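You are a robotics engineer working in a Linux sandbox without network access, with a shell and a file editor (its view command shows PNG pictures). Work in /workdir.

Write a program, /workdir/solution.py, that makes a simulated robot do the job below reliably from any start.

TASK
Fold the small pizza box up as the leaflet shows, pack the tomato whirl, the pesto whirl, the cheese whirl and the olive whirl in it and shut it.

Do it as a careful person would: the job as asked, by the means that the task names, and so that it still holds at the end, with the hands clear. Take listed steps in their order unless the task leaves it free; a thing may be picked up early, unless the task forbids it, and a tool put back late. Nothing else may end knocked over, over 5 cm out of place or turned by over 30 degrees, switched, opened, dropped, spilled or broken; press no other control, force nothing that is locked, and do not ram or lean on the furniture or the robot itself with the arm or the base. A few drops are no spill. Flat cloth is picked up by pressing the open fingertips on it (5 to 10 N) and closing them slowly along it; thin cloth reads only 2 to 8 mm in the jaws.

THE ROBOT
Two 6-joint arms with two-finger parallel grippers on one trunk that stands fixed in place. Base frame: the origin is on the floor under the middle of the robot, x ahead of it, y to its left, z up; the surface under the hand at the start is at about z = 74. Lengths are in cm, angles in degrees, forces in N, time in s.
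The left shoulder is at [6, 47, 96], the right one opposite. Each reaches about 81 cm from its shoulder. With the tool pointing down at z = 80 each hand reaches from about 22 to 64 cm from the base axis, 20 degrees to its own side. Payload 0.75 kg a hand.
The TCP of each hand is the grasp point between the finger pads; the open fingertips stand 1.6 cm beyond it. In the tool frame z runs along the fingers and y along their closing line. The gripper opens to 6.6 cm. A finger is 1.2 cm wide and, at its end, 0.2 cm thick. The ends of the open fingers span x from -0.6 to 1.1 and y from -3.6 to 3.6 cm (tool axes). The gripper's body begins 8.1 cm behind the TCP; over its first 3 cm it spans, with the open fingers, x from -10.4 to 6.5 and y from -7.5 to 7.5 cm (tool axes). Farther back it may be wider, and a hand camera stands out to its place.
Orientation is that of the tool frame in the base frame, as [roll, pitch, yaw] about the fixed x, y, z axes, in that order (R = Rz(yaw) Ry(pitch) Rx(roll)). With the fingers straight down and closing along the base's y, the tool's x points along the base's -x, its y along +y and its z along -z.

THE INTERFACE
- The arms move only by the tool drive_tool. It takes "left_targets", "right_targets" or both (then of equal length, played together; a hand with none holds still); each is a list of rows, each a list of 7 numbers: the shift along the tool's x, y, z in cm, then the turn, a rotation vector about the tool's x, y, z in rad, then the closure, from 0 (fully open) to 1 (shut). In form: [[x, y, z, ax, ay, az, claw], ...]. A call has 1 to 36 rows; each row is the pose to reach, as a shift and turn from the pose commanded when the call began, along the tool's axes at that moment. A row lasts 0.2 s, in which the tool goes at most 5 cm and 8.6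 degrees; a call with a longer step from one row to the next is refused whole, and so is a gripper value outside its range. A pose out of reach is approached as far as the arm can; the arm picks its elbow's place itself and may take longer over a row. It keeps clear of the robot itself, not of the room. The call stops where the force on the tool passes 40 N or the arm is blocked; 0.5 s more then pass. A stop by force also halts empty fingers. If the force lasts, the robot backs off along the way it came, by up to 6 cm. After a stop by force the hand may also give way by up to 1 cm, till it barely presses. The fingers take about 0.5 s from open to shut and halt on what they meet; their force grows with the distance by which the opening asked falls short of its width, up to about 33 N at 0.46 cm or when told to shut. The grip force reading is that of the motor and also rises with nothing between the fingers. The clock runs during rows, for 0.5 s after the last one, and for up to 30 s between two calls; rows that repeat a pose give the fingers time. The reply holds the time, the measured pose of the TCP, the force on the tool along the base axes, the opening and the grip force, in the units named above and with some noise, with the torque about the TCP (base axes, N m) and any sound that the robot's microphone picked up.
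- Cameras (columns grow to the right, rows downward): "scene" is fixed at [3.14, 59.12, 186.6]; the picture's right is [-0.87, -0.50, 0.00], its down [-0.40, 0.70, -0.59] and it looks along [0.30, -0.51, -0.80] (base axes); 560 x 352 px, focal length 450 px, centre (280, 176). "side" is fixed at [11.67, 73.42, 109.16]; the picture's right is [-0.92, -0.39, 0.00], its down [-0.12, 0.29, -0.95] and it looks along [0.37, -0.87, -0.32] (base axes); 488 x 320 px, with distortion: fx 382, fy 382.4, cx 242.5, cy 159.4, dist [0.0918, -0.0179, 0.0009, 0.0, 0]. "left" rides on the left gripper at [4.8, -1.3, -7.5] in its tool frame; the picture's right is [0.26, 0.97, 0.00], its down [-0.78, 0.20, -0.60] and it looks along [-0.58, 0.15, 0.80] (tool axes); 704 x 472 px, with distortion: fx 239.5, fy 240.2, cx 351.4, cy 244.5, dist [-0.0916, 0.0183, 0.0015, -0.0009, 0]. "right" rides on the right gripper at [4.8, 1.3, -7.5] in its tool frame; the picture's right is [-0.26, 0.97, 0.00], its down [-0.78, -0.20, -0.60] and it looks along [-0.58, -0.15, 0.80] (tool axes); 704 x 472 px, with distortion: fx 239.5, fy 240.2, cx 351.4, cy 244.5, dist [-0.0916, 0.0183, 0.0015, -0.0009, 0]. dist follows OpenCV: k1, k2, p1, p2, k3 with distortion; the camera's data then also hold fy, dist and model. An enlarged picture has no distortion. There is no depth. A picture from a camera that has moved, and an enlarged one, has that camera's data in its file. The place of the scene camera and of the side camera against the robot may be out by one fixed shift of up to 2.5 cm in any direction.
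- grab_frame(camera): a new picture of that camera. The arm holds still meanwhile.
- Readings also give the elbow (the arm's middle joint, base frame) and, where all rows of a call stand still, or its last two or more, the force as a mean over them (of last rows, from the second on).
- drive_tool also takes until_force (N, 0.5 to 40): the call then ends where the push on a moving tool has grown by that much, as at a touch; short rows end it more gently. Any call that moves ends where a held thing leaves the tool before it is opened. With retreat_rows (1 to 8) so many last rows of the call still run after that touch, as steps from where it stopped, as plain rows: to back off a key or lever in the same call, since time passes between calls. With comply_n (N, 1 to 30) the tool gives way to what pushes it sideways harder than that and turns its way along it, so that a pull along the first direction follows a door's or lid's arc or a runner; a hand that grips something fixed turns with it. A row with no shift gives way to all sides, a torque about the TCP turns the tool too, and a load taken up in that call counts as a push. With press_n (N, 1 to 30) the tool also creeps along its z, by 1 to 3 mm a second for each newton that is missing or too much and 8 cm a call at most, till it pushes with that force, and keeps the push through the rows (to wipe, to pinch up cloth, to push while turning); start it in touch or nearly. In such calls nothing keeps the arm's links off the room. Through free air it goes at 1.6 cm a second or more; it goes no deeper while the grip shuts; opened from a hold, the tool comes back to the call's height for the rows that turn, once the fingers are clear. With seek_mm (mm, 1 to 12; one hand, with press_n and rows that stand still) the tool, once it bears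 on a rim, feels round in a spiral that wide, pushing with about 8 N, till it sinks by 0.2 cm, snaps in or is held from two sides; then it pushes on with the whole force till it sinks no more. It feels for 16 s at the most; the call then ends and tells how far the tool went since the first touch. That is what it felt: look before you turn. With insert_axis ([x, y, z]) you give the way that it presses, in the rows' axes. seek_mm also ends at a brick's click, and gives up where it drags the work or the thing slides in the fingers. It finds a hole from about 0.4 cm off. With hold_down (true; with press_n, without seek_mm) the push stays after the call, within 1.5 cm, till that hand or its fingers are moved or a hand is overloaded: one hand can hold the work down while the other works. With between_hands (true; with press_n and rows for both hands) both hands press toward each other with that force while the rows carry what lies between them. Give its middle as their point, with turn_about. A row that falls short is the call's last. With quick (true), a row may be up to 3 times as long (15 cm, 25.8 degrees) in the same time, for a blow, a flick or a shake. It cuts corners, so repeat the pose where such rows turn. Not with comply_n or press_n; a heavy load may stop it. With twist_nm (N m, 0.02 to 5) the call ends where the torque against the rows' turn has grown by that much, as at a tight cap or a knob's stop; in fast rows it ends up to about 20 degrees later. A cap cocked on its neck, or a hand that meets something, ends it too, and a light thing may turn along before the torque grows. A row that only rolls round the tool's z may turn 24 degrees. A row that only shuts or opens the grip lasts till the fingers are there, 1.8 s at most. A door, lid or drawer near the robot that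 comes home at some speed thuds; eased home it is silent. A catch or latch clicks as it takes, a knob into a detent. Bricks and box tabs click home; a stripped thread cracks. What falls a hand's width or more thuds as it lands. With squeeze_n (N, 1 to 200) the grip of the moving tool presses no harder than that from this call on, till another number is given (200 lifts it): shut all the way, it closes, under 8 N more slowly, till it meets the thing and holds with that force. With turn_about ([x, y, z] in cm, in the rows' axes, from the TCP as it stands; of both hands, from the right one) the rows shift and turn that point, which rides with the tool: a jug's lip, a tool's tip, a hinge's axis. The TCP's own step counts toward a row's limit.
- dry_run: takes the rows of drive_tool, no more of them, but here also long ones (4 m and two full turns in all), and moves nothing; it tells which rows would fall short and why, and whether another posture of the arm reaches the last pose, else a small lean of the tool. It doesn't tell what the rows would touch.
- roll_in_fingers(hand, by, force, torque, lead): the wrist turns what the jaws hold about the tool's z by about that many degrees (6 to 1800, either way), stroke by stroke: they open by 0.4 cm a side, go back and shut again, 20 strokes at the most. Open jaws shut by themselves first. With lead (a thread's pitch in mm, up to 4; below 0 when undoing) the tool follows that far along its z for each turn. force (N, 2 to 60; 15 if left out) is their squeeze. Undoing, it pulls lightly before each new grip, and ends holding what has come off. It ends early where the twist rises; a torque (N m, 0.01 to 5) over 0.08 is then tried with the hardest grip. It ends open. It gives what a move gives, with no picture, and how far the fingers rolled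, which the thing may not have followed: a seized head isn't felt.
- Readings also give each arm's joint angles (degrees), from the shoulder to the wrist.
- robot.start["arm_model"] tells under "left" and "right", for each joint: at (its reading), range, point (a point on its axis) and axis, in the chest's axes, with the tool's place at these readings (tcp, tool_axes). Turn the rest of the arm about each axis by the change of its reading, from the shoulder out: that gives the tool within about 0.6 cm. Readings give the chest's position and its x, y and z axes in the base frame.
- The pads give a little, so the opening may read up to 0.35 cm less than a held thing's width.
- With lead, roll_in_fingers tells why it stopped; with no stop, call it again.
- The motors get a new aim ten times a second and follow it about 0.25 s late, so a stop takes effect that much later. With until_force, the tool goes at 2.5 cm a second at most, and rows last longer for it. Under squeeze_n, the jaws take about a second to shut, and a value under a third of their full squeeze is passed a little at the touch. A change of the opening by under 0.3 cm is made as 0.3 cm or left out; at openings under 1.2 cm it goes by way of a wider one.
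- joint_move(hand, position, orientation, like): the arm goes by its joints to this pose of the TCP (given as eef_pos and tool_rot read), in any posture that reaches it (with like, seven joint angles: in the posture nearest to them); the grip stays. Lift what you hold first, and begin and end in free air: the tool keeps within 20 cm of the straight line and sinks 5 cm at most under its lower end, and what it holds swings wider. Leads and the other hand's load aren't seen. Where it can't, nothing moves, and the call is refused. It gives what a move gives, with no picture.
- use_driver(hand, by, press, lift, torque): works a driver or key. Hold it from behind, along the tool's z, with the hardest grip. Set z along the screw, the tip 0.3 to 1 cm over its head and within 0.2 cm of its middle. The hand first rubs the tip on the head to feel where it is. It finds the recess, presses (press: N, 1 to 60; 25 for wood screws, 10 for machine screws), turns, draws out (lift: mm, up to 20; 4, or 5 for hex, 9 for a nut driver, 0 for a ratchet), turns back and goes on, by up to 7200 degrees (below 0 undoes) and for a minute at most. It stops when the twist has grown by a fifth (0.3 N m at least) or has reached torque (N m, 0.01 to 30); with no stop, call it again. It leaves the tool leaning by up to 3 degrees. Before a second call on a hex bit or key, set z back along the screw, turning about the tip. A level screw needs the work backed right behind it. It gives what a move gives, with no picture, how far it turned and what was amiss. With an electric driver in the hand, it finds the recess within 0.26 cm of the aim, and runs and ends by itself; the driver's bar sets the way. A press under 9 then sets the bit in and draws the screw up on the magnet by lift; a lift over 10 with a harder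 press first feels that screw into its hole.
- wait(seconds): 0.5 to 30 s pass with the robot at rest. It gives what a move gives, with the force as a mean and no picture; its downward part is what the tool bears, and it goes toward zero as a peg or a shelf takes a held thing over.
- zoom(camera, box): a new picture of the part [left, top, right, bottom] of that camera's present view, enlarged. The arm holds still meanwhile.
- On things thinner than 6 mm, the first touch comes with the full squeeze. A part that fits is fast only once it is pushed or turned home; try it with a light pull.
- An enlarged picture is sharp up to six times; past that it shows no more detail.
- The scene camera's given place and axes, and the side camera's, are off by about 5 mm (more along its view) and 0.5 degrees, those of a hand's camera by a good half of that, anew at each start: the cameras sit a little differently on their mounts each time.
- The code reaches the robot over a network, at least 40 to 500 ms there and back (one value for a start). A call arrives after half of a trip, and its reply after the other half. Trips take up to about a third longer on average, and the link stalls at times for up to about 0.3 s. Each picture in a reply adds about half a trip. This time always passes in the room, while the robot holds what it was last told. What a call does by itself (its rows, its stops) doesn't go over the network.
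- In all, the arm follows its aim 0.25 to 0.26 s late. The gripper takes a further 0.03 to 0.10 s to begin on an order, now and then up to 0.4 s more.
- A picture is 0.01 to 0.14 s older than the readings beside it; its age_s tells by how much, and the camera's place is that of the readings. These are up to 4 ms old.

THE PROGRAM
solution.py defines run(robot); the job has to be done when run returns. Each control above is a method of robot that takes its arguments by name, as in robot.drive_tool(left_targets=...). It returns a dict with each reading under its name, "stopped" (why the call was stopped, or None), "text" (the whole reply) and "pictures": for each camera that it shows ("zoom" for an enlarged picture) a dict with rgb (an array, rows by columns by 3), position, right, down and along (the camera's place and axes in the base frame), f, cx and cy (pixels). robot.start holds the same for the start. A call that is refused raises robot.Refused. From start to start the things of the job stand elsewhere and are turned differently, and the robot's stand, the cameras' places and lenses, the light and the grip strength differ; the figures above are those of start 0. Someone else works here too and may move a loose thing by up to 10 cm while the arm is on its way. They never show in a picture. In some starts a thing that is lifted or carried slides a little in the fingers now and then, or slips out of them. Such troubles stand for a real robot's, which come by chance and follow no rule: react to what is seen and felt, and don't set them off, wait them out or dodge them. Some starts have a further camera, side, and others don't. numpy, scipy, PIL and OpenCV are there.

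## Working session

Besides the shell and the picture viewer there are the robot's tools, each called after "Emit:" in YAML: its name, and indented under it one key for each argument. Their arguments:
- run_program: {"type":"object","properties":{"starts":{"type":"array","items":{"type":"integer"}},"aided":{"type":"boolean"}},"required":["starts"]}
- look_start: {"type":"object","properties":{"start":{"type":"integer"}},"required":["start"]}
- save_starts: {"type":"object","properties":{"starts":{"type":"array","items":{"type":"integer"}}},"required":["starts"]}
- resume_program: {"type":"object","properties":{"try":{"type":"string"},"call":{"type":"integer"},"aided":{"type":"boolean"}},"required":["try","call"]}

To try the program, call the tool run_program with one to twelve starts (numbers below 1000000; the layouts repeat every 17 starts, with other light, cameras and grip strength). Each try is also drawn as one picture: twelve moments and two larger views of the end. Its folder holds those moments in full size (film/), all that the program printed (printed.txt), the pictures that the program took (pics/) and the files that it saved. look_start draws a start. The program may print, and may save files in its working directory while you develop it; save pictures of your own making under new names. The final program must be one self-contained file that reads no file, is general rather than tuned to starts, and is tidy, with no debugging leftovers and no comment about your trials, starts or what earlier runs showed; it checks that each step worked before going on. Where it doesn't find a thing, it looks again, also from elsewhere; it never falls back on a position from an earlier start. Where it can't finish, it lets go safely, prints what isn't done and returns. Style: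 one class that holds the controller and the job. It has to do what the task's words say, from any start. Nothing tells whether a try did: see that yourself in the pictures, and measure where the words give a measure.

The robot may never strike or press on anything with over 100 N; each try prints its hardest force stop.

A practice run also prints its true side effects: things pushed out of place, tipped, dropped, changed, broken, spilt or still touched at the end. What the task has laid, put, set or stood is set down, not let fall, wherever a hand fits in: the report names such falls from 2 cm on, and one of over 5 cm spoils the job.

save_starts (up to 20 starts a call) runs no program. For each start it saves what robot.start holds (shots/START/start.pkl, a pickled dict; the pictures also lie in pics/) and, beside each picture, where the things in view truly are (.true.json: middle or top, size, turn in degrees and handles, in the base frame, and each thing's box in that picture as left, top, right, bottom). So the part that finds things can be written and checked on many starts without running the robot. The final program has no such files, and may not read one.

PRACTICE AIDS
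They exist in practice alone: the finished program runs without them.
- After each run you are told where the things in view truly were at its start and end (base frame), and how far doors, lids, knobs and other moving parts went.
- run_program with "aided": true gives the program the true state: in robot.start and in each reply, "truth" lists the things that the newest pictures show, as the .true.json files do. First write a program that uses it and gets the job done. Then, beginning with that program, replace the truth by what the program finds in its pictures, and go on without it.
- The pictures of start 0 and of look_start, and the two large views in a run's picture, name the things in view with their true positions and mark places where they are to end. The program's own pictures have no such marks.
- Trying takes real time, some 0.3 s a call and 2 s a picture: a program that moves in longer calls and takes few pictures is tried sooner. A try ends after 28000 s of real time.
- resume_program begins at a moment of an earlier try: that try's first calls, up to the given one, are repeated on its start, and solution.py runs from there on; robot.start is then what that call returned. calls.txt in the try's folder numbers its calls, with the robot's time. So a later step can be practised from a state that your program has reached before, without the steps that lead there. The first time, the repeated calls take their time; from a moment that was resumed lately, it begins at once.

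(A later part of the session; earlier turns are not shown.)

View /workdir/runs/101_start211/film.png

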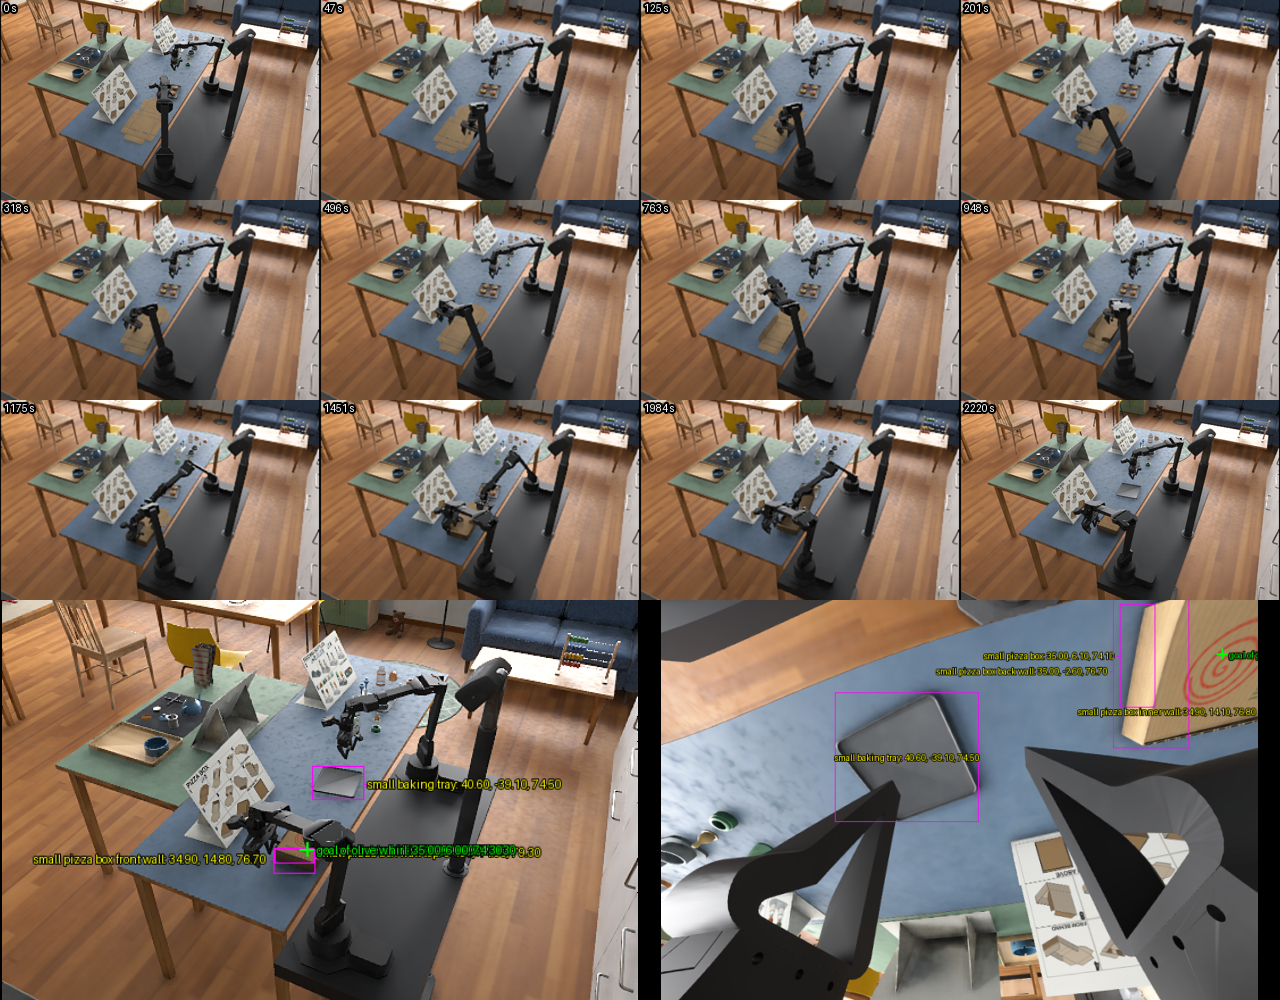

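```bash
cd /workdir && cat > ends.py <<'E'
import sys,glob,cv2,numpy as np
ims=[]
for d in sorted(glob.glob(f'runs/{sys.argv[1]}_start*')):
    f=sorted(glob.glob(d+'/pics/*_left.*g'),key=lambda p:int(p.split('/')[-1].split('_')[0]))[-1]
    im=cv2.resize(cv2.imread(f),(400,268),interpolation=cv2.INTER_AREA); cv2.putText(im,d[5:]+' '+f.split('/')[-1],(4,14),0,.45,(0,255,255),1); ims.append(im)
while len(ims)%4: ims.append(ims[0]*0)
cv2.imwrite('pics/m.png',np.vstack([np.hstack(ims[i:i+4]) for i in range(0,len(ims),4)]))
E
python3 ends.py 101; ls runs/101_start211/pics | tail -5; ls runs/101_start211/pics | wc -l
```

```text
982_right.png
984_right.json
984_right.png
992_right.json
992_right.png
326
```

View /workdir/pics/m.png

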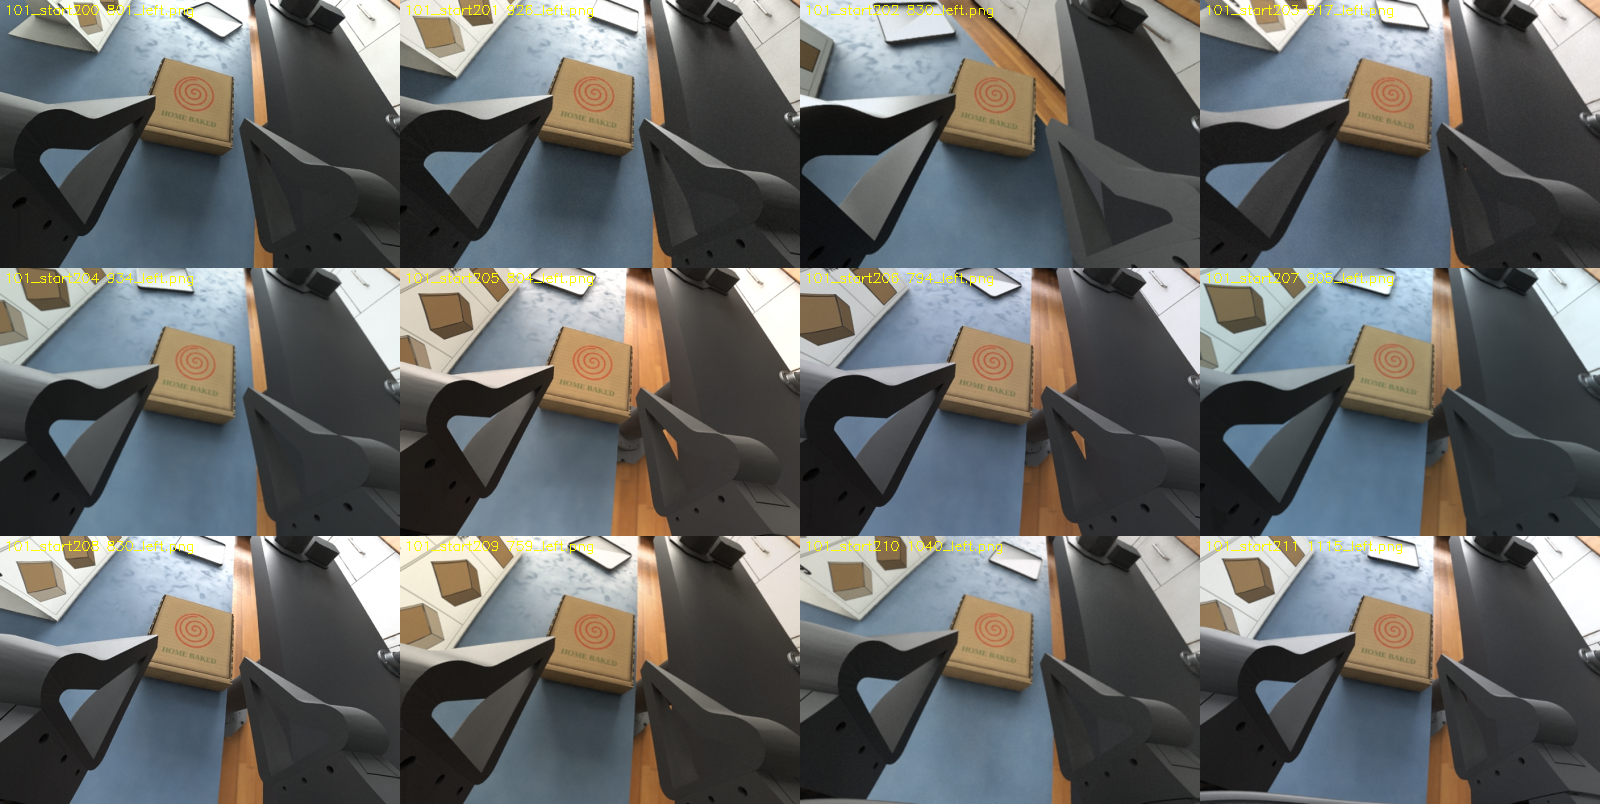

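```bash
cd /workdir && ./go 0 1 && cat solution.py | tail -3; for s in 200 201 202 203 204 205 206 207 208 209 210 211; do echo -n "$s: "; grep -c grab runs/101_start$s/calls.txt | tr '\n' ' '; done; sed -n 30,34p runs/101_start211/calls.txt | cut -c1-200
```

```text
    d=Dev(robot)
    
    d.do(0,1)
200: 113 201: 130 202: 122 203: 124 204: 144 205: 117 206: 115 207: 127 208: 122 209: 107 210: 156 211: 159 30 46.7 s drive_tool
31 49.9 s drive_tool
32 54.6 s drive_tool
33 56.9 s drive_tool
34 58.7 s drive_tool
```

Emit:
run_program:
  starts: [211,210,204]
  aided: true

```text
start 211: the program ran to its end; ended at 405 s after 185 calls; force stops 0; side effects: none; picture: runs/102_start211/film.png
truly, at the start (base frame, cm): small pizza box middle [41.1, 7.8, 74.1], turned -177.0 degrees; tomato whirl middle [35.7, -35.6, 75.5], turned -81.0 degrees; small pizza box inside top [41.1, 7.7, 74.3], turned -177.0 degrees; pesto whirl middle [37.1, -44.1, 75.5], turned -11.0 degrees; cheese whirl middle [44.2, -34.2, 75.5], turned 59.0 degrees; olive whirl middle [45.6, -42.7, 75.5], turned 129.0 degrees; small pizza box right back ear middle [31.0, -3.9, 74.1], turned to 0.0 degrees (shut 90.0, open 0.0); small pizza box right side middle [30.4, 7.3, 74.1], turned to -0.0 degrees (shut 90.0, open 0.0); small pizza box back wall middle [41.7, -3.4, 74.1], turned to -0.0 degrees (shut 90.0, open 0.0); small pizza box right lid wing middle [32.6, -14.9, 74.1], turned to 0.0 degrees (shut 90.0, open 0.0); small baking tray middle [40.7, -39.2, 74.5], turned -81.0 degrees; small pizza box lid middle [42.2, -14.1, 74.1], turned to 0.0 degrees (shut 90.0, open 0.0); small pizza box right front ear middle [29.8, 18.5, 74.1], turned to -0.0 degrees (shut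 90.0, open 0.0); small pizza box lid flap middle [42.8, -24.3, 74.1], turned to 0.0 degrees (shut 90.0, open 0.0); small pizza box left back ear middle [52.4, -2.8, 74.1], turned to 0.0 degrees (shut 90.0, open 0.0); small pizza box front wall middle [40.5, 19.0, 74.1], turned to -0.0 degrees (shut 90.0, open 0.0)
truly, at the end (base frame, cm): small pizza box middle [36.6, 17.3, 74.1], turned -175.0 degrees; tomato whirl middle [35.7, -35.6, 75.5], turned -81.0 degrees; small pizza box inside top [36.6, 17.1, 74.3], turned -175.0 degrees; pesto whirl middle [37.1, -44.1, 75.5], turned -11.0 degrees; cheese whirl middle [44.2, -34.2, 75.5], turned 59.0 degrees; olive whirl middle [45.6, -42.7, 75.5], turned 129.0 degrees; small pizza box left side middle [45.1, 18.1, 76.7], turned to 80.2 degrees (shut 90.0, open 0.0); small pizza box left front ear middle [44.2, 29.3, 76.6], turned to -2.7 degrees (shut 90.0, open 0.0); small pizza box left back ear middle [46.2, 7.0, 76.6], turned to -2.7 degrees (shut 90.0, open 0.0); small pizza box front wall middle [35.6, 28.5, 74.2], turned to 0.6 degrees (shut 90.0, open 0.0); small pizza box right side middle [27.7, 16.5, 76.6], turned to 73.8 degrees (shut 90.0, open 0.0); small pizza box back wall middle [37.6, 6.1, 74.2], turned to 0.0 degrees (shut 90.0, open 0.0); small pizza box wall top middle [35.3, 31.4, 74.2], turned to -0.1 degrees (shut 90.0, open 0.0); small pizza box right front ear middle [26.7, 27.7, 76.6], turned to -0.8 degrees (shut 90.0, open 0.0); small pizza box inner wall middle [35.0, 34.2, 74.2], turned to -0.0 degrees (shut 90.0, open 0.0); small pizza box right back ear middle [28.7, 5.4, 76.6], turned to -0.9 degrees (shut 90.0, open 0.0)
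truly, parts that move: small pizza box right back ear turns from 90 (shut) to 0 (open) degrees: 0 at the start, -1.7 to 0.1 on the way, -0.9 at the end; small pizza box right side turns from 90 (shut) to 0 (open) degrees: -0 at the start, -0 to 135.5 on the way, 73.8 at the end; small pizza box back wall turns from 90 (shut) to 0 (open) degrees: -0 at the start, -0.3 to 0.1 on the way, 0 at the end; small pizza box right lid wing turns from 90 (shut) to 0 (open) degrees: 0 at the start, 0 to 0.1 on the way, 0.1 at the end; small pizza box lid turns from 90 (shut) to 0 (open) degrees: 0 at the start, 0 to 0 on the way, 0 at the end; small pizza box right front ear turns from 90 (shut) to 0 (open) degrees: -0 at the start, -1.7 to -0 on the way, -0.8 at the end; small pizza box lid flap turns from 90 (shut) to 0 (open) degrees: 0 at the start, 0 to 0 on the way, 0 at the end; small pizza box left back ear turns from 90 (shut) to 0 (open) degrees: 0 at the start, -17.1 to 0.6 on the way, -2.7 at the end

start 210: the program ran to its end; ended at 641 s after 344 calls; force stops 0; side effects: none; picture: runs/102_start210/film.png
truly, at the start (base frame, cm): small pizza box middle [41.1, 9.7, 74.1], turned 151.0 degrees; tomato whirl middle [28.7, -32.3, 75.5], turned -98.0 degrees; small pizza box inside top [41.1, 9.5, 74.3], turned 151.0 degrees; pesto whirl middle [27.5, -40.8, 75.5], turned -28.0 degrees; cheese whirl middle [37.2, -33.5, 75.5], turned 42.0 degrees; olive whirl middle [36.0, -42.0, 75.5], turned 112.0 degrees; small pizza box right back ear middle [26.4, 5.1, 74.1], turned to 0.0 degrees (shut 90.0, open 0.0); small pizza box back wall middle [35.7, -0.1, 74.1], turned to -0.0 degrees (shut 90.0, open 0.0); small pizza box right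 lid wing middle [21.9, -5.1, 74.1], turned to 0.0 degrees (shut 90.0, open 0.0); small pizza box lid middle [30.5, -9.5, 74.1], turned to 0.0 degrees (shut 90.0, open 0.0); small pizza box right side middle [31.8, 14.9, 74.1], turned to -0.0 degrees (shut 90.0, open 0.0); small pizza box left back ear middle [45.1, -5.3, 74.1], turned to 0.0 degrees (shut 90.0, open 0.0); small pizza box left lid wing middle [38.8, -14.5, 74.1], turned to 0.0 degrees (shut 90.0, open 0.0); small pizza box lid flap middle [25.5, -18.4, 74.1], turned to 0.0 degrees (shut 90.0, open 0.0); small baking tray middle [32.4, -37.2, 74.5], turned -98.0 degrees; small pizza box left side middle [50.5, 4.5, 74.1], turned to -0.0 degrees (shut 90.0, open 0.0)
truly, at the end (base frame, cm): small pizza box middle [36.8, 16.7, 74.1], turned -176.0 degrees; tomato whirl middle [28.7, -32.3, 75.5], turned -98.0 degrees; small pizza box inside top [36.8, 16.5, 74.3], turned -176.0 degrees; pesto whirl middle [27.5, -40.8, 75.5], turned -28.0 degrees; cheese whirl middle [37.2, -33.5, 75.5], turned 42.0 degrees; olive whirl middle [36.0, -42.0, 75.5], turned 112.0 degrees; small pizza box left side middle [45.3, 17.3, 76.7], turned to 80.9 degrees (shut 90.0, open 0.0); small pizza box left front ear middle [44.7, 28.6, 76.6], turned to -4.2 degrees (shut 90.0, open 0.0); small pizza box front wall middle [35.9, 27.9, 74.2], turned to 0.2 degrees (shut 90.0, open 0.0); small pizza box left back ear middle [46.4, 6.2, 76.6], turned to -4.2 degrees (shut 90.0, open 0.0); small pizza box right side middle [28.0, 16.0, 76.6], turned to 74.6 degrees (shut 90.0, open 0.0); small pizza box wall top middle [35.7, 30.8, 74.2], turned to -0.0 degrees (shut 90.0, open 0.0); small pizza box back wall middle [37.7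, 5.5, 74.2], turned to 0.0 degrees (shut 90.0, open 0.0); small pizza box right front ear middle [27.1, 27.2, 76.6], turned to -0.3 degrees (shut 90.0, open 0.0); small pizza box inner wall middle [35.5, 33.6, 74.2], turned to -0.0 degrees (shut 90.0, open 0.0); small pizza box right back ear middle [28.8, 4.9, 76.6], turned to -0.3 degrees (shut 90.0, open 0.0)
truly, parts that move: small pizza box right back ear turns from 90 (shut) to 0 (open) degrees: 0 at the start, -6.3 to 0.2 on the way, -0.3 at the end; small pizza box back wall turns from 90 (shut) to 0 (open) degrees: -0 at the start, -0.4 to 0.2 on the way, 0 at the end; small pizza box right lid wing turns from 90 (shut) to 0 (open) degrees: 0 at the start, 0 to 0.4 on the way, 0.4 at the end; small pizza box lid turns from 90 (shut) to 0 (open) degrees: 0 at the start, 0 to 0 on the way, 0 at the end; small pizza box right side turns from 90 (shut) to 0 (open) degrees: -0 at the start, -0 to 137.7 on the way, 74.6 at the end; small pizza box left back ear turns from 90 (shut) to 0 (open) degrees: 0 at the start, -16.4 to 0.8 on the way, -4.2 at the end; small pizza box left lid wing turns from 90 (shut) to 0 (open) degrees: 0 at the start, 0 to 0 on the way, 0 at the end; small pizza box lid flap turns from 90 (shut) to 0 (open) degrees: 0 at the start, 0 to 0 on the way, 0 at the end

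start 204: the program ran to its end; ended at 403 s after 240 calls; force stops 1, the hardest at 40 N; side effects: none; picture: runs/102_start204/film.png
truly, at the start (base frame, cm): small pizza box middle [33.2, 11.5, 74.1], turned -151.0 degrees; tomato whirl middle [46.4, -33.0, 75.5], turned -70.0 degrees; small pizza box inside top [33.3, 11.3, 74.3], turned -151.0 degrees; pesto whirl middle [49.4, -41.1, 75.5], turned 0.0 degrees; cheese whirl middle [54.5, -30.1, 75.5], turned 70.0 degrees; olive whirl middle [57.4, -38.1, 75.5], turned 140.0 degrees; small pizza box right lid wing middle [35.6, -12.7, 74.1], turned to 0.0 degrees (shut 90.0, open 0.0); small pizza box right back ear middle [29.3, -3.5, 74.1], turned to 0.0 degrees (shut 90.0, open 0.0); small baking tray middle [51.9, -35.6, 74.5], turned -70.0 degrees; small pizza box right side middle [23.8, 6.3, 74.1], turned to -0.0 degrees (shut 90.0, open 0.0); small pizza box lid flap middle [48.9, -16.6, 74.1], turned to 0.0 degrees (shut 90.0, open 0.0); small pizza box back wall middle [38.7, 1.7, 74.1], turned to -0.0 degrees (shut 90.0, open 0.0); small pizza box lid middle [43.9, -7.6, 74.1], turned to 0.0 degrees (shut 90.0, open 0.0); small pizza box right front ear middle [18.3, 16.1, 74.1], turned to -0.0 degrees (shut 90.0, open 0.0); small pizza box left back ear middle [48.0, 7.0, 74.1], turned to 0.0 degrees (shut 90.0, open 0.0); small pizza box front wall middle [27.7, 21.3, 74.1], turned to -0.0 degrees (shut 90.0, open 0.0)
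truly, at the end (base frame, cm): small pizza box middle [42.7, 17.1, 74.2], turned 178.0 degrees; tomato whirl middle [46.4, -33.0, 75.5], turned -70.0 degrees; small pizza box inside top [42.7, 16.9, 74.3], turned 178.0 degrees; pesto whirl middle [49.4, -41.1, 75.5], turned 0.0 degrees; cheese whirl middle [54.5, -30.1, 75.5], turned 70.0 degrees; olive whirl middle [57.4, -38.1, 75.5], turned 140.0 degrees; small pizza box right side middle [33.9, 17.4, 76.6], turned to 74.7 degrees (shut 90.0, open 0.0); small pizza box right front ear middle [34.1, 28.6, 76.6], turned to -1.0 degrees (shut 90.0, open 0.0); small pizza box front wall middle [43.0, 28.3, 74.2], turned to 0.1 degrees (shut 90.0, open 0.0); small pizza box right back ear middle [33.5, 6.2, 76.6], turned to -1.0 degrees (shut 90.0, open 0.0); small pizza box left side middle [51.4, 16.9, 76.6], turned to 76.3 degrees (shut 90.0, open 0.0); small pizza box wall top middle [43.1, 31.2, 74.2], turned to -0.1 degrees (shut 90.0, open 0.0); small pizza box back wall middle [42.4, 5.9, 74.2], turned to -0.0 degrees (shut 90.0, open 0.0); small pizza box left front ear middle [51.7, 28.1, 76.6], turned to 0.5 degrees (shut 90.0, open 0.0); small pizza box inner wall middle [43.1, 34.1, 74.2], turned to -0.0 degrees (shut 90.0, open 0.0); small pizza box left back ear middle [51.1, 5.7, 76.6], turned to 0.2 degrees (shut 90.0, open 0.0)
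truly, parts that move: small pizza box right lid wing turns from 90 (shut) to 0 (open) degrees: 0 at the start, 0 to 0 on the way, 0 at the end; small pizza box right back ear turns from 90 (shut) to 0 (open) degrees: 0 at the start, -2.8 to 0.6 on the way, -1 at the end; small pizza box right side turns from 90 (shut) to 0 (open) degrees: -0 at the start, -0 to 136 on the way, 74.7 at the end; small pizza box lid flap turns from 90 (shut) to 0 (open) degrees: 0 at the start, 0 to 0 on the way, 0 at the end; small pizza box back wall turns from 90 (shut) to 0 (open) degrees: -0 at the start, -0.4 to 0.1 on the way, -0 at the end; small pizza box lid turns from 90 (shut) to 0 (open) degrees: 0 at the start, 0 to 0 on the way, 0 at the end; small pizza box right front ear turns from 90 (shut) to 0 (open) degrees: -0 at the start, -2.8 to 0.3 on the way, -1 at the end; small pizza box left back ear turns from 90 (shut) to 0 (open) degrees: 0 at the start, -12.2 to 0.8 on the way, 0.2 at the end
```

```bash
cd /workdir && cp old/sol_101.py solution.py; python3 ps.py 102 | cut -c1-200; grep -v "settle\|travel\|let_go\|whirls" runs/102_start210/log.txt | cut -c1-130 | sed -n 28,100p
```

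```text
102/204 ls --++++         [9.9 z0.3 F9,-5,28] [9.8 z0.4 F6,-3,27]
102/204 rs +              [9.8 z0.4 F-7,8,25]
102/210 rs +              [10.0 z0.3 F-9,6,27]
102/210 ls -++++++++      [9.7 z0.4 F14,-8,8] [9.6 z0.4 F9,-5,23]
102/211 rs +              [9.8 z0.3 F-9,6,25]
102/211 ls -+             [9.6 z0.2 F16,-9,11] [9.6 z0.2 F15,-8,11]
{'ls': [13, 17, 0, 3], 'rs': [3, 3, 3, 3]}
 42 look l ok 69/137  box 39.5,13.9,152 e(-0.3,-0.3,-0) rs=40/40
   46 prise l at 8.9,-2.1,0.4 e 0.1,-0.1,-0.1 w6.6/6.6 g0 F5,-5,26 | 
   47 prise l at 8.7,-2.2,0.4 e -0.1,-0.2,-0.1 w5.5/4.6 g5 F5,-4,20 | rs=50 @=39.5,14.4,152
   48 prise l at 8.2,-2.1,0.9 e -0.3,-0.1,-0.1 w4.7/4.8 g2 F-4,5,18 | rs=72
   49 prise l at 8.0,-2.1,1.4 e -0.2,-0.1,-0.1 w4.4/4.3 g0 F-7,5,18 | rs=87
   50 prise l at 7.5,-2.1,1.7 e -0.1,-0.1,-0.1 w3.6/3.7 g0 F-8,6,20 | rs=104
 53 look l ok 72/140  box 39.3,14.0,152 e(-0.2,-0.3,0) rs=52/53
   58 bend l at 8.6,-2.1,0.4 e -0.0,-0.1,-0.0 w6.6/6.6 g0 F4,-3,18 | 
   59 bend l at 8.0,-2.1,0.5 e 0.2,-0.1,-0.0 w5.2/5.1 g0 F-10,9,19 | rs=61 @=39.4,14.4,152
   60 bend l at 7.5,-2.1,1.2 e 0.1,-0.1,0.0 w4.4/4.5 g0 F-9,8,18 | rs=86
   61 bend l at 6.8,-2.1,1.5 e 0.0,-0.1,-0.0 w3.4/3.7 g0 F-12,9,22 | rs=111
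   62 bend l at 6.3,-2.1,1.1 e 0.2,-0.1,0.0 w2.0/2.1 g0 F-18,13,25 | rs=131
  63 bring [ 39.3  14.  152.1] -> [ 41.  17. 180.]
 65 look l ok 73/140  box 39.5,13.8,152 e(-0.2,-0.4,0) rs=66/68
   68 pull l at 9.5,-2.0,2.6 e 0.0,-0.0,0.1 w3.5/3.5 g0 F2,-2,4 | 
   69 pull l at 9.3,-2.1,2.4 e -0.2,-0.1,-0.1 w0.2/0.0 g15 F2,-3,6 | rs=87 @=38.8,14.7,152
   70 pull l at 9.4,-1.8,2.5 e -0.1,0.2,0.0 w0.2/0.0 g15 F-6,7,2 | rs=89 @=39.9,17.0,179
   71 pull l at 9.6,-1.8,12.1 e 0.1,0.2,0.1 w6.6/6.6 g0 F-0,-1,-7 | rs=68
 73 look l ok 66/140  box 39.5,16.4,179 e(-0.4,-0.6,-0) 
   76 pull l at 9.5,-2.1,2.5 e 0.1,-0.1,0.0 w3.5/3.5 g0 F2,-1,6 | 
   77 pull l at 9.3,-2.2,2.4 e -0.2,-0.2,-0.1 w0.3/0.0 g13 F3,0,6 | rs=84 @=38.9,17.0,179
   78 pull l at 9.3,-2.0,2.6 e -0.1,0.0,0.1 w0.2/0.0 g11 F-7,7,4 | rs=88 @=40.1,17.3,179
   79 pull l at 9.2,-2.1,12.2 e -0.2,-0.1,0.2 w6.6/6.6 g0 F-1,-0,-7 | rs=68
 81 look l ok 67/141  box 39.8,16.7,179 e(-0.3,-0.6,-0) 
 83 look l ok 63/137  box 39.8,16.6,179 e(-0.3,-0.7,-0) rs=67/68
   87 bend l at 7.4,-2.0,0.3 e -0.0,0.0,-0.1 w6.6/6.6 g1 F3,-3,17 | 
   88 bend l at 7.0,-1.9,1.0 e 0.0,0.1,-0.1 w5.7/5.8 g0 F-7,5,17 | rs=78 @=40.0,17.3,179
   89 bend l at 6.3,-1.9,1.6 e 0.1,0.1,-0.1 w4.9/4.9 g0 F-11,6,21 | rs=100
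   90 bend l at 5.7,-2.0,1.5 e 0.2,0.0,-0.1 w3.4/3.6 g0 F-11,4,23 | rs=122
   91 bend l at 5.5,-2.0,1.2 e 0.5,0.0,-0.0 w2.3/2.4 g0 F-17,8,27 | rbe=-6 rs=138 rfe=-6 @=40.1,17.3,179
 94 look l ok 70/144  box 40.1,16.6,179 e(-0.4,-0.6,-0) rs=75/75
 96 look l ok 44/88  box 40.0,16.6,178 e(-0.5,-0.6,-1) 
   99 feel_table l at -10.6,-2.0,0.7 e -0.0,-0.0,0.2 w6.5/6.6 g0 F2,-0,18 | 
     lift 0.19
   103 prise l at -9.7,-2.1,0.4 e -0.3,-0.1,-0.0 w6.6/6.6 g0 F14,-8,8 | @=40.2,17.2,179
   104 prise l at -9.3,-2.3,1.0 e 0.1,-0.3,-0.2 w5.4/5.2 g0 F7,-2,5 | ls=3 @=39.9,17.2,180
   105 prise l at -9.0,-2.3,1.4 e 0.2,-0.3,-0.1 w4.8/4.8 g0 F6,-5,9 | @=40.0,17.2,180
 108 look l ok 45/85  box 39.5,16.5,179 e(-0.5,-0.6,-1) ls=3/3
 110 look l ok 53/107  box 39.5,16.5,179 e(-0.5,-0.6,-1) ls=3/3
   114 feel_table l at -10.5,-2.1,0.7 e 0.1,-0.1,0.1 w6.5/6.6 g0 F-3,1,18 | 
     lift 0.11
   118 prise l at -9.6,-2.0,0.3 e -0.2,-0.0,-0.0 w6.5/6.6 g0 F10,-7,13 | @=39.4,17.0,180
   119 prise l at -9.5,-2.3,1.2 e -0.1,-0.3,-0.0 w5.7/5.2 g4 F12,-6,7 | ls=21 @=39.1,17.0,181
   120 prise l at -9.1,-2.3,1.4 e 0.1,-0.3,-0.1 w5.3/5.1 g0 F10,-6,8 | ls=5 @=38.9,16.9,182
   121 prise l at -8.8,-2.4,1.7 e 0.2,-0.4,-0.2 w4.9/5.1 g0 F8,-6,6 | 
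 124 look l ok 36/69  box 38.5,16.3,181 e(-0.4,-0.6,-1) ls=5/5
 126 look l ok 51/100  box 38.5,16.3,181 e(-0.4,-0.6,-1) ls=5/5
   131 feel_table l at -10.6,-2.1,0.6 e -0.1,-0.1,0.1 w6.5/6.6 g0 F1,1,18 | 
     lift 0.13
   135 prise l at -9.6,-2.1,0.2 e -0.2,-0.1,-0.1 w6.5/6.6 g0 F11,-7,22 | @=38.5,16.8,182
   136 prise l at -9.4,-2.3,1.1 e -0.1,-0.3,-0.1 w5.5/5.2 g3 F8,-2,12 | ls=21 @=37.9,16.7,184
   137 prise l at -9.1,-2.4,1.4 e 0.1,-0.4,-0.2 w5.0/5.0 g0 F11,-6,8 | ls=6 @=37.7,16.7,184
 140 look l ok 35/67  box 37.2,16.0,183 e(-0.3,-0.6,-1) ls=6/6
 142 look l ok 50/100  box 37.2,16.0,183 e(-0.3,-0.6,-1) ls=6/6
   145 feel_table l at -10.5,-2.1,0.7 e 0.0,-0.1,0.1 w6.5/6.6 g0 F-3,2,17 | 
     lift 0.16
   149 prise l at -9.7,-2.1,0.3 e -0.3,-0.1,-0.1 w6.5/6.6 g0 F9,-6,25 | @=37.1,16.5,184
   150 prise l at -9.3,-2.4,1.0 e 0.1,-0.4,-0.2 w5.3/5.2 g3 F8,-4,4 | ls=18 @=36.3,16.4,186
   151 prise l at -9.0,-2.4,1.3 e 0.2,-0.4,-0.2 w4.8/4.8 g0 F7,-5,8 | ls=7
   152 prise l at -8.8,-2.4,1.7 e 0.2,-0.4,-0.2 w4.8/4.8 g0 F6,-2,6 | 
 155 look l ok 36/69  box 36.0,15.7,185 e(-0.3,-0.6,-1) ls=8/7
 157 look l ok 51/100  box 35.9,15.7,185 e(-0.4,-0.6,-1) ls=8/7
   162 feel_table l at -10.5,-2.2,0.6 e 0.1,-0.2,0.1 w6.5/6.6 g0 F3,-1,20 | 
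     lift 0.09
   166 prise l at -9.7,-2.0,0.3 e -0.3,0.0,-0.0 w6.5/6.6 g0 F6,-4,24 | @=35.9,16.2,186
   167 prise l at -9.4,-2.2,1.1 e -0.1,-0.2,-0.1 w5.7/5.2 g5 F12,-8,3 | ls=24 @=35.5,16.1,188
   168 prise l at -9.1,-2.3,1.4 e 0.0,-0.3,-0.1 w5.3/5.1 g0 F10,-6,6 | ls=8 @=35.1,16.0,188
   169 prise l at -8.9,-2.3,1.8 e 0.0,-0.3,-0.1 w5.2/5.1 g0 F8,-3,4 | 
   170 prise l at -8.6,-2.3,2.0 e 0.1,-0.3,-0.2 w4.8/5.0 g0 F3,-1,19 | 
 173 look l ok 32/65  box 34.8,15.4,187 e(-0.3,-0.5,-1) ls=17/8
 175 look l ok 52/100  box 34.7,15.4,187 e(-0.4,-0.5,-1) ls=8/8
   178 feel_table l at -10.5,-2.2,0.7 e 0.1,-0.2,0.1 w6.5/6.6 g0 F6,-4,20 | 
     lift 0.14
```

```bash
cd /workdir && cmp solution.py old/sol_101.py && echo SAME; wc -l solution.py; head -60 solution.py
```

```text
SAME
1769 solution.py
"""Fold the small pizza box as its leaflet shows, pack the four whirls in it and shut it.

Lengths are in cm, angles in degrees and forces in N. The box frame has its origin under the
middle of the base, x toward the right side wall, y toward the lid and z up.
"""
import re
from contextlib import suppress
from functools import partial
from types import SimpleNamespace

import cv2
import numpy as np
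from scipy.spatial import ConvexHull
from scipy.spatial.transform import Rotation

HANDS = ("left", "right")
UP = np.array([0.0, 0.0, 1.0])
DOWN = np.diag([-1.0, 1.0, -1.0])

# The gripper and the arm.
OPEN, HAND, REACH = 6.6, 21.6, 58.5
PARKING = {"left": (34, 36, 96), "right": (32, -28, 98)}
LOOKOUTS = {"left": [(36, 14), (44, 24), (32, 28), (44, 6)], "right": [(40, -34), (50, -20), (46, -6), (32, -22)]}
TIP = np.array([0.3, 0.0, 1.6])
FINGER = np.array([[1.56, 1.37, -1.4], [0.99, -0.02, 1.6], [-0.01, -0.03, 1.6], [-1.04, 0.23, -1.4]])
BODY = np.array([[0, 7.5, -8.1], [0, -7.5, -8.1], [6.5, 0, -7], [-10.4, 0, -8.1], [-6, 0, -8.1], [0, 0, -8.1]])
PLATFORM = (18.8, 85.5)
JOINTS = [0, 1, 3, 4, 5, 6]
STICTION = np.array([0.16, 1.08, 0.5, 0.18, 0.28, 0.2])
WEIGHT, WEIGHT_BEHIND = 9.5, 18.4
STIFFNESS = np.array([230.0, 205.0, 300.0, 36.0, 108.0, 36.0])

# The blank: name, parent, a point of the crease, the way out from it, and the right half's outline.
CARD = 0.3
SPINE = [
    ("base", None, (0, 0), (0, 1), [(8.15, -8.65), (8.15, 8.65)]),
    ("front", "base", (0, -8.65), (0, -1), [(8.3, -8.65), (8.3, -13.75)]),
    ("top", "front", (0, -13.75), (0, -1), [(7.9, -13.75), (7.9, -14.5)]),
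    ("inner", "top", (0, -14.5), (0, -1),
     [(7.9, -14.5), (7.6, -19.5), (6.2, -19.5), (6.1, -19.8), (2.9, -19.8), (2.8, -19.5)]),
    ("back", "base", (0, 8.65), (0, 1), [(8.15, 8.65), (8.15, 13.75)]),
    ("lid", "back", (0, 13.75), (0, 1), [(7.7, 13.75), (7.7, 14.35), (7.7, 29.3), (7.7, 30.05)]),
    ("flap", "lid", (0, 30.05), (0, 1), [(7.15, 30.05), (6.05, 34.35)]),
]
PAIRS = [
    ("side", "base", (8.15, 0), (1, 0), [(8.15, -8.33), (13.25, -8.33), (13.25, 8.33), (8.15, 8.33)]),
    ("front ear", "side", (10.8, -8.33), (0, -1),
     [(8.44, -8.33), (13.1, -8.33), (13.1, -12.4), (12.1, -14.35), (8.44, -14.35)]),
    ("back ear", "side", (10.8, 8.33), (0, 1),
     [(8.44, 8.33), (13.1, 8.33), (13.1, 12.15), (12.1, 14.15), (8.44, 14.15)]),
    ("wing", "lid", (7.7, 22), (1, 0),
     [(7.7, 14.35), (8.7, 14.6), (9.6, 15.35), (10.8, 16.8), (12, 19.1), (12, 27.75), (7.7, 29.3)]),
]
SLOT = [(2.65, -8.33), (6.35, -8.33), (6.35, -7.87), (2.65, -7.87)]
SIDES = {"right": 1, "left": -1}

# A fingertip lifts a flat panel only if it lies square to the edge: how far to turn and lean it where it slips.
SKEW = (3.5, 4.5)

# The strip that becomes the front wall, and its shapes: flat, curled, raised, half up, sprung open and rolled in.
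```

Emit:
run_program:
  starts: [212,213,214,215,216,217,218,219,220,221,222,223]

```text
start 212: the program ran to its end; ended at 1569 s after 755 calls; force stops 1, the hardest at 40 N; side effects: none; picture: runs/103_start212/film.png
truly, at the start (base frame, cm): small pizza box middle [43.1, 11.3, 74.1], turned 174.0 degrees; tomato whirl middle [32.3, -39.1, 75.5], turned -85.0 degrees; small pizza box inside top [43.1, 11.1, 74.3], turned 174.0 degrees; pesto whirl middle [33.0, -47.6, 75.5], turned -15.0 degrees; cheese whirl middle [40.8, -38.3, 75.5], turned 55.0 degrees; olive whirl middle [41.5, -46.9, 75.5], turned 125.0 degrees; small pizza box right back ear middle [31.2, 1.4, 74.1], turned to 0.0 degrees (shut 90.0, open 0.0); small pizza box right lid wing middle [31.0, -9.8, 74.1], turned to 0.0 degrees (shut 90.0, open 0.0); small pizza box back wall middle [41.9, 0.1, 74.1], turned to -0.0 degrees (shut 90.0, open 0.0); small pizza box lid middle [40.7, -10.5, 74.1], turned to 0.0 degrees (shut 90.0, open 0.0); small pizza box right side middle [32.5, 12.5, 74.1], turned to -0.0 degrees (shut 90.0, open 0.0); small baking tray middle [36.9, -43.0, 74.5], turned -85.0 degrees; small pizza box lid flap middle [39.6, -20.7, 74.1], turned to 0.0 degrees (shut 90.0, open 0.0); small pizza box left lid wing middle [50.3, -11.9, 74.1], turned to 0.0 degrees (shut 90.0, open 0.0); small pizza box left back ear middle [52.5, -1.0, 74.1], turned to 0.0 degrees (shut 90.0, open 0.0); small pizza box right front ear middle [33.7, 23.7, 74.1], turned to -0.0 degrees (shut 90.0, open 0.0)
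truly, at the end (base frame, cm): small pizza box middle [34.6, 6.7, 74.1], turned -179.0 degrees; tomato whirl middle [32.5, 4.4, 75.4], turned -87.0 degrees; small pizza box inside top [34.6, 6.5, 74.3], turned -179.0 degrees; pesto whirl middle [39.2, 4.1, 75.4], turned -17.0 degrees; cheese whirl middle [32.4, 10.7, 75.4], turned 58.0 degrees; olive whirl middle [38.7, 10.7, 75.4], turned 126.0 degrees; small pizza box wall top middle [34.5, 15.0, 79.3], turned to 85.9 degrees (shut 90.0, open 0.0); small pizza box front wall middle [34.5, 15.4, 76.7], turned to 89.5 degrees (shut 90.0, open 0.0); small baking tray middle [36.9, -43.0, 74.5], turned -85.0 degrees; small pizza box inner wall middle [34.5, 14.6, 76.8], turned to 93.3 degrees (shut 90.0, open 0.0); small pizza box right front ear middle [29.2, 15.0, 76.7], turned to 89.6 degrees (shut 90.0, open 0.0); small pizza box left front ear middle [39.7, 15.1, 76.7], turned to 89.6 degrees (shut 90.0, open 0.0); small pizza box lid flap middle [34.5, 14.2, 76.5], turned to 86.1 degrees (shut 90.0, open 0.0); small pizza box back wall middle [34.6, -2.1, 76.7], turned to 88.3 degrees (shut 90.0, open 0.0); small pizza box right back ear middle [29.3, -1.6, 76.7], turned to 91.0 degrees (shut 90.0, open 0.0); small pizza box left back ear middle [39.9, -1.6, 76.7], turned to 91.0 degrees (shut 90.0, open 0.0)
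truly, parts that move: small pizza box right back ear turns from 90 (shut) to 0 (open) degrees: 0 at the start, -8.5 to 172 on the way, 91 at the end; small pizza box right lid wing turns from 90 (shut) to 0 (open) degrees: 0 at the start, 0 to 172 on the way, 89.8 at the end; small pizza box back wall turns from 90 (shut) to 0 (open) degrees: -0 at the start, -1.1 to 90.6 on the way, 88.3 at the end; small pizza box lid turns from 90 (shut) to 0 (open) degrees: 0 at the start, -1 to 93.8 on the way, 93.8 at the end; small pizza box right side turns from 90 (shut) to 0 (open) degrees: -0 at the start, -0 to 139.2 on the way, 89.6 at the end; small pizza box lid flap turns from 90 (shut) to 0 (open) degrees: 0 at the start, 0 to 122.9 on the way, 86.1 at the end; small pizza box left lid wing turns from 90 (shut) to 0 (open) degrees: 0 at the start, 0 to 171.8 on the way, 90 at the end; small pizza box left back ear turns from 90 (shut) to 0 (open) degrees: 0 at the start, -11.5 to 172 on the way, 91 at the end
The box is packed and shut.

start 213: the program ran to its end; ended at 1559 s after 807 calls; force stops 2, the hardest at 40 N; side effects: none; picture: runs/103_start213/film.png
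truly, at the start (base frame, cm): small pizza box middle [44.3, 6.6, 74.1], turned -179.0 degrees; tomato whirl middle [32.5, -37.8, 75.5], turned -96.0 degrees; small pizza box inside top [44.3, 6.4, 74.3], turned -179.0 degrees; pesto whirl middle [31.6, -46.3, 75.5], turned -26.0 degrees; cheese whirl middle [41.1, -38.7, 75.5], turned 44.0 degrees; olive whirl middle [40.2, -47.2, 75.5], turned 114.0 degrees; small pizza box right side middle [33.5, 6.4, 74.1], turned to -0.0 degrees (shut 90.0, open 0.0); small pizza box right back ear middle [33.8, -4.8, 74.1], turned to 0.0 degrees (shut 90.0, open 0.0); small baking tray middle [36.3, -42.5, 74.5], turned -96.0 degrees; small pizza box back wall middle [44.5, -4.6, 74.1], turned to -0.0 degrees (shut 90.0, open 0.0); small pizza box right front ear middle [33.3, 17.6, 74.1], turned to -0.0 degrees (shut 90.0, open 0.0); small pizza box right lid wing middle [35.0, -15.9, 74.1], turned to 0.0 degrees (shut 90.0, open 0.0); small pizza box lid flap middle [44.9, -25.6, 74.1], turned to 0.0 degrees (shut 90.0, open 0.0); small pizza box front wall middle [44.0, 17.8, 74.1], turned to -0.0 degrees (shut 90.0, open 0.0); small pizza box lid middle [44.7, -15.3, 74.1], turned to 0.0 degrees (shut 90.0, open 0.0); small pizza box wall top middle [44.0, 20.7, 74.1], turned to -0.0 degrees (shut 90.0, open 0.0)
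truly, at the end (base frame, cm): small pizza box middle [35.3, 5.6, 74.1], turned 179.0 degrees; tomato whirl middle [33.2, 3.2, 75.4], turned -100.0 degrees; small pizza box inside top [35.3, 5.5, 74.3], turned 179.0 degrees; pesto whirl middle [39.9, 3.2, 75.4], turned -28.0 degrees; cheese whirl middle [33.2, 9.9, 75.4], turned 50.0 degrees; olive whirl middle [40.0, 10.2, 75.4], turned 133.0 degrees; small pizza box wall top middle [35.4, 14.0, 79.3], turned to 84.4 degrees (shut 90.0, open 0.0); small baking tray middle [36.3, -42.5, 74.5], turned -96.0 degrees; small pizza box front wall middle [35.4, 14.3, 76.7], turned to 89.5 degrees (shut 90.0, open 0.0); small pizza box inner wall middle [35.4, 13.6, 76.8], turned to 94.8 degrees (shut 90.0, open 0.0); small pizza box right front ear middle [30.1, 14.0, 76.7], turned to 89.6 degrees (shut 90.0, open 0.0); small pizza box left front ear middle [40.6, 13.9, 76.7], turned to 89.6 degrees (shut 90.0, open 0.0); small pizza box lid flap middle [35.3, 13.2, 76.5], turned to 85.3 degrees (shut 90.0, open 0.0); small pizza box back wall middle [35.2, -3.1, 76.7], turned to 87.8 degrees (shut 90.0, open 0.0); small pizza box right back ear middle [29.9, -2.6, 76.7], turned to 90.5 degrees (shut 90.0, open 0.0); small pizza box left back ear middle [40.5, -2.7, 76.7], turned to 90.8 degrees (shut 90.0, open 0.0)
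truly, parts that move: small pizza box right side turns from 90 (shut) to 0 (open) degrees: -0 at the start, -0 to 140.4 on the way, 89.6 at the end; small pizza box right back ear turns from 90 (shut) to 0 (open) degrees: 0 at the start, -10.9 to 172 on the way, 90.5 at the end; small pizza box back wall turns from 90 (shut) to 0 (open) degrees: -0 at the start, -0.7 to 90.6 on the way, 87.8 at the end; small pizza box right front ear turns from 90 (shut) to 0 (open) degrees: -0 at the start, -11 to 148 on the way, 89.6 at the end; small pizza box right lid wing turns from 90 (shut) to 0 (open) degrees: 0 at the start, 0 to 164.2 on the way, 88 at the end; small pizza box lid flap turns from 90 (shut) to 0 (open) degrees: 0 at the start, 0 to 130.8 on the way, 85.3 at the end; small pizza box front wall turns from 90 (shut) to 0 (open) degrees: -0 at the start, -0 to 90.5 on the way, 89.5 at the end; small pizza box lid turns from 90 (shut) to 0 (open) degrees: 0 at the start, -0.2 to 94.5 on the way, 94.5 at the end
The box is packed and shut.

start 214: the program ran to its end; ended at 1507 s after 838 calls; force stops 2, the hardest at 41 N; side effects: none; picture: runs/103_start214/film.png
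truly, at the start (base frame, cm): small pizza box middle [35.1, 14.5, 74.1], turned -177.0 degrees; tomato whirl middle [45.2, -30.1, 75.5], turned -96.0 degrees; small pizza box inside top [35.2, 14.4, 74.3], turned -177.0 degrees; pesto whirl middle [44.3, -38.6, 75.5], turned -26.0 degrees; cheese whirl middle [53.8, -31.0, 75.5], turned 44.0 degrees; olive whirl middle [52.9, -39.5, 75.5], turned 114.0 degrees; small pizza box back wall middle [35.7, 3.3, 74.1], turned to -0.0 degrees (shut 90.0, open 0.0); small baking tray middle [49.1, -34.8, 74.5], turned -96.0 degrees; small pizza box right back ear middle [25.1, 2.8, 74.1], turned to 0.0 degrees (shut 90.0, open 0.0); small pizza box left back ear middle [46.4, 3.9, 74.1], turned to 0.0 degrees (shut 90.0, open 0.0); small pizza box right side middle [24.4, 13.9, 74.1], turned to -0.0 degrees (shut 90.0, open 0.0); small pizza box lid middle [36.3, -7.4, 74.1], turned to 0.0 degrees (shut 90.0, open 0.0); small pizza box left side middle [45.8, 15.1, 74.1], turned to -0.0 degrees (shut 90.0, open 0.0); small pizza box right lid wing middle [26.7, -8.2, 74.1], turned to 0.0 degrees (shut 90.0, open 0.0); small pizza box lid flap middle [36.9, -17.6, 74.1], turned to 0.0 degrees (shut 90.0, open 0.0); small pizza box left lid wing middle [46.0, -7.2, 74.1], turned to 0.0 degrees (shut 90.0, open 0.0)
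truly, at the end (base frame, cm): small pizza box middle [34.9, 7.7, 74.1], turned -178.0 degrees; tomato whirl middle [32.8, 5.4, 75.4], turned -75.0 degrees; small pizza box inside top [34.9, 7.6, 74.3], turned -178.0 degrees; pesto whirl middle [39.1, 5.5, 75.4], turned -25.0 degrees; cheese whirl middle [32.6, 11.5, 75.4], turned 45.0 degrees; olive whirl middle [39.0, 12.3, 75.4], turned 121.0 degrees; small pizza box wall top middle [34.6, 16.1, 79.3], turned to 85.4 degrees (shut 90.0, open 0.0); small pizza box front wall middle [34.6, 16.4, 76.7], turned to 89.5 degrees (shut 90.0, open 0.0); small pizza box inner wall middle [34.6, 15.7, 76.8], turned to 93.7 degrees (shut 90.0, open 0.0); small pizza box right front ear middle [29.4, 15.9, 76.7], turned to 89.6 degrees (shut 90.0, open 0.0); small pizza box left front ear middle [39.9, 16.2, 76.7], turned to 89.6 degrees (shut 90.0, open 0.0); small pizza box lid flap middle [34.7, 15.3, 76.7], turned to 86.8 degrees (shut 90.0, open 0.0); small baking tray middle [49.1, -34.8, 74.5], turned -96.0 degrees; small pizza box lid middle [34.9, 7.1, 79.0], turned to 93.2 degrees (shut 90.0, open 0.0); small pizza box back wall middle [35.1, -1.0, 76.7], turned to 88.5 degrees (shut 90.0, open 0.0); small pizza box right back ear middle [29.7, -0.4, 76.7], turned to 96.8 degrees (shut 90.0, open 0.0)
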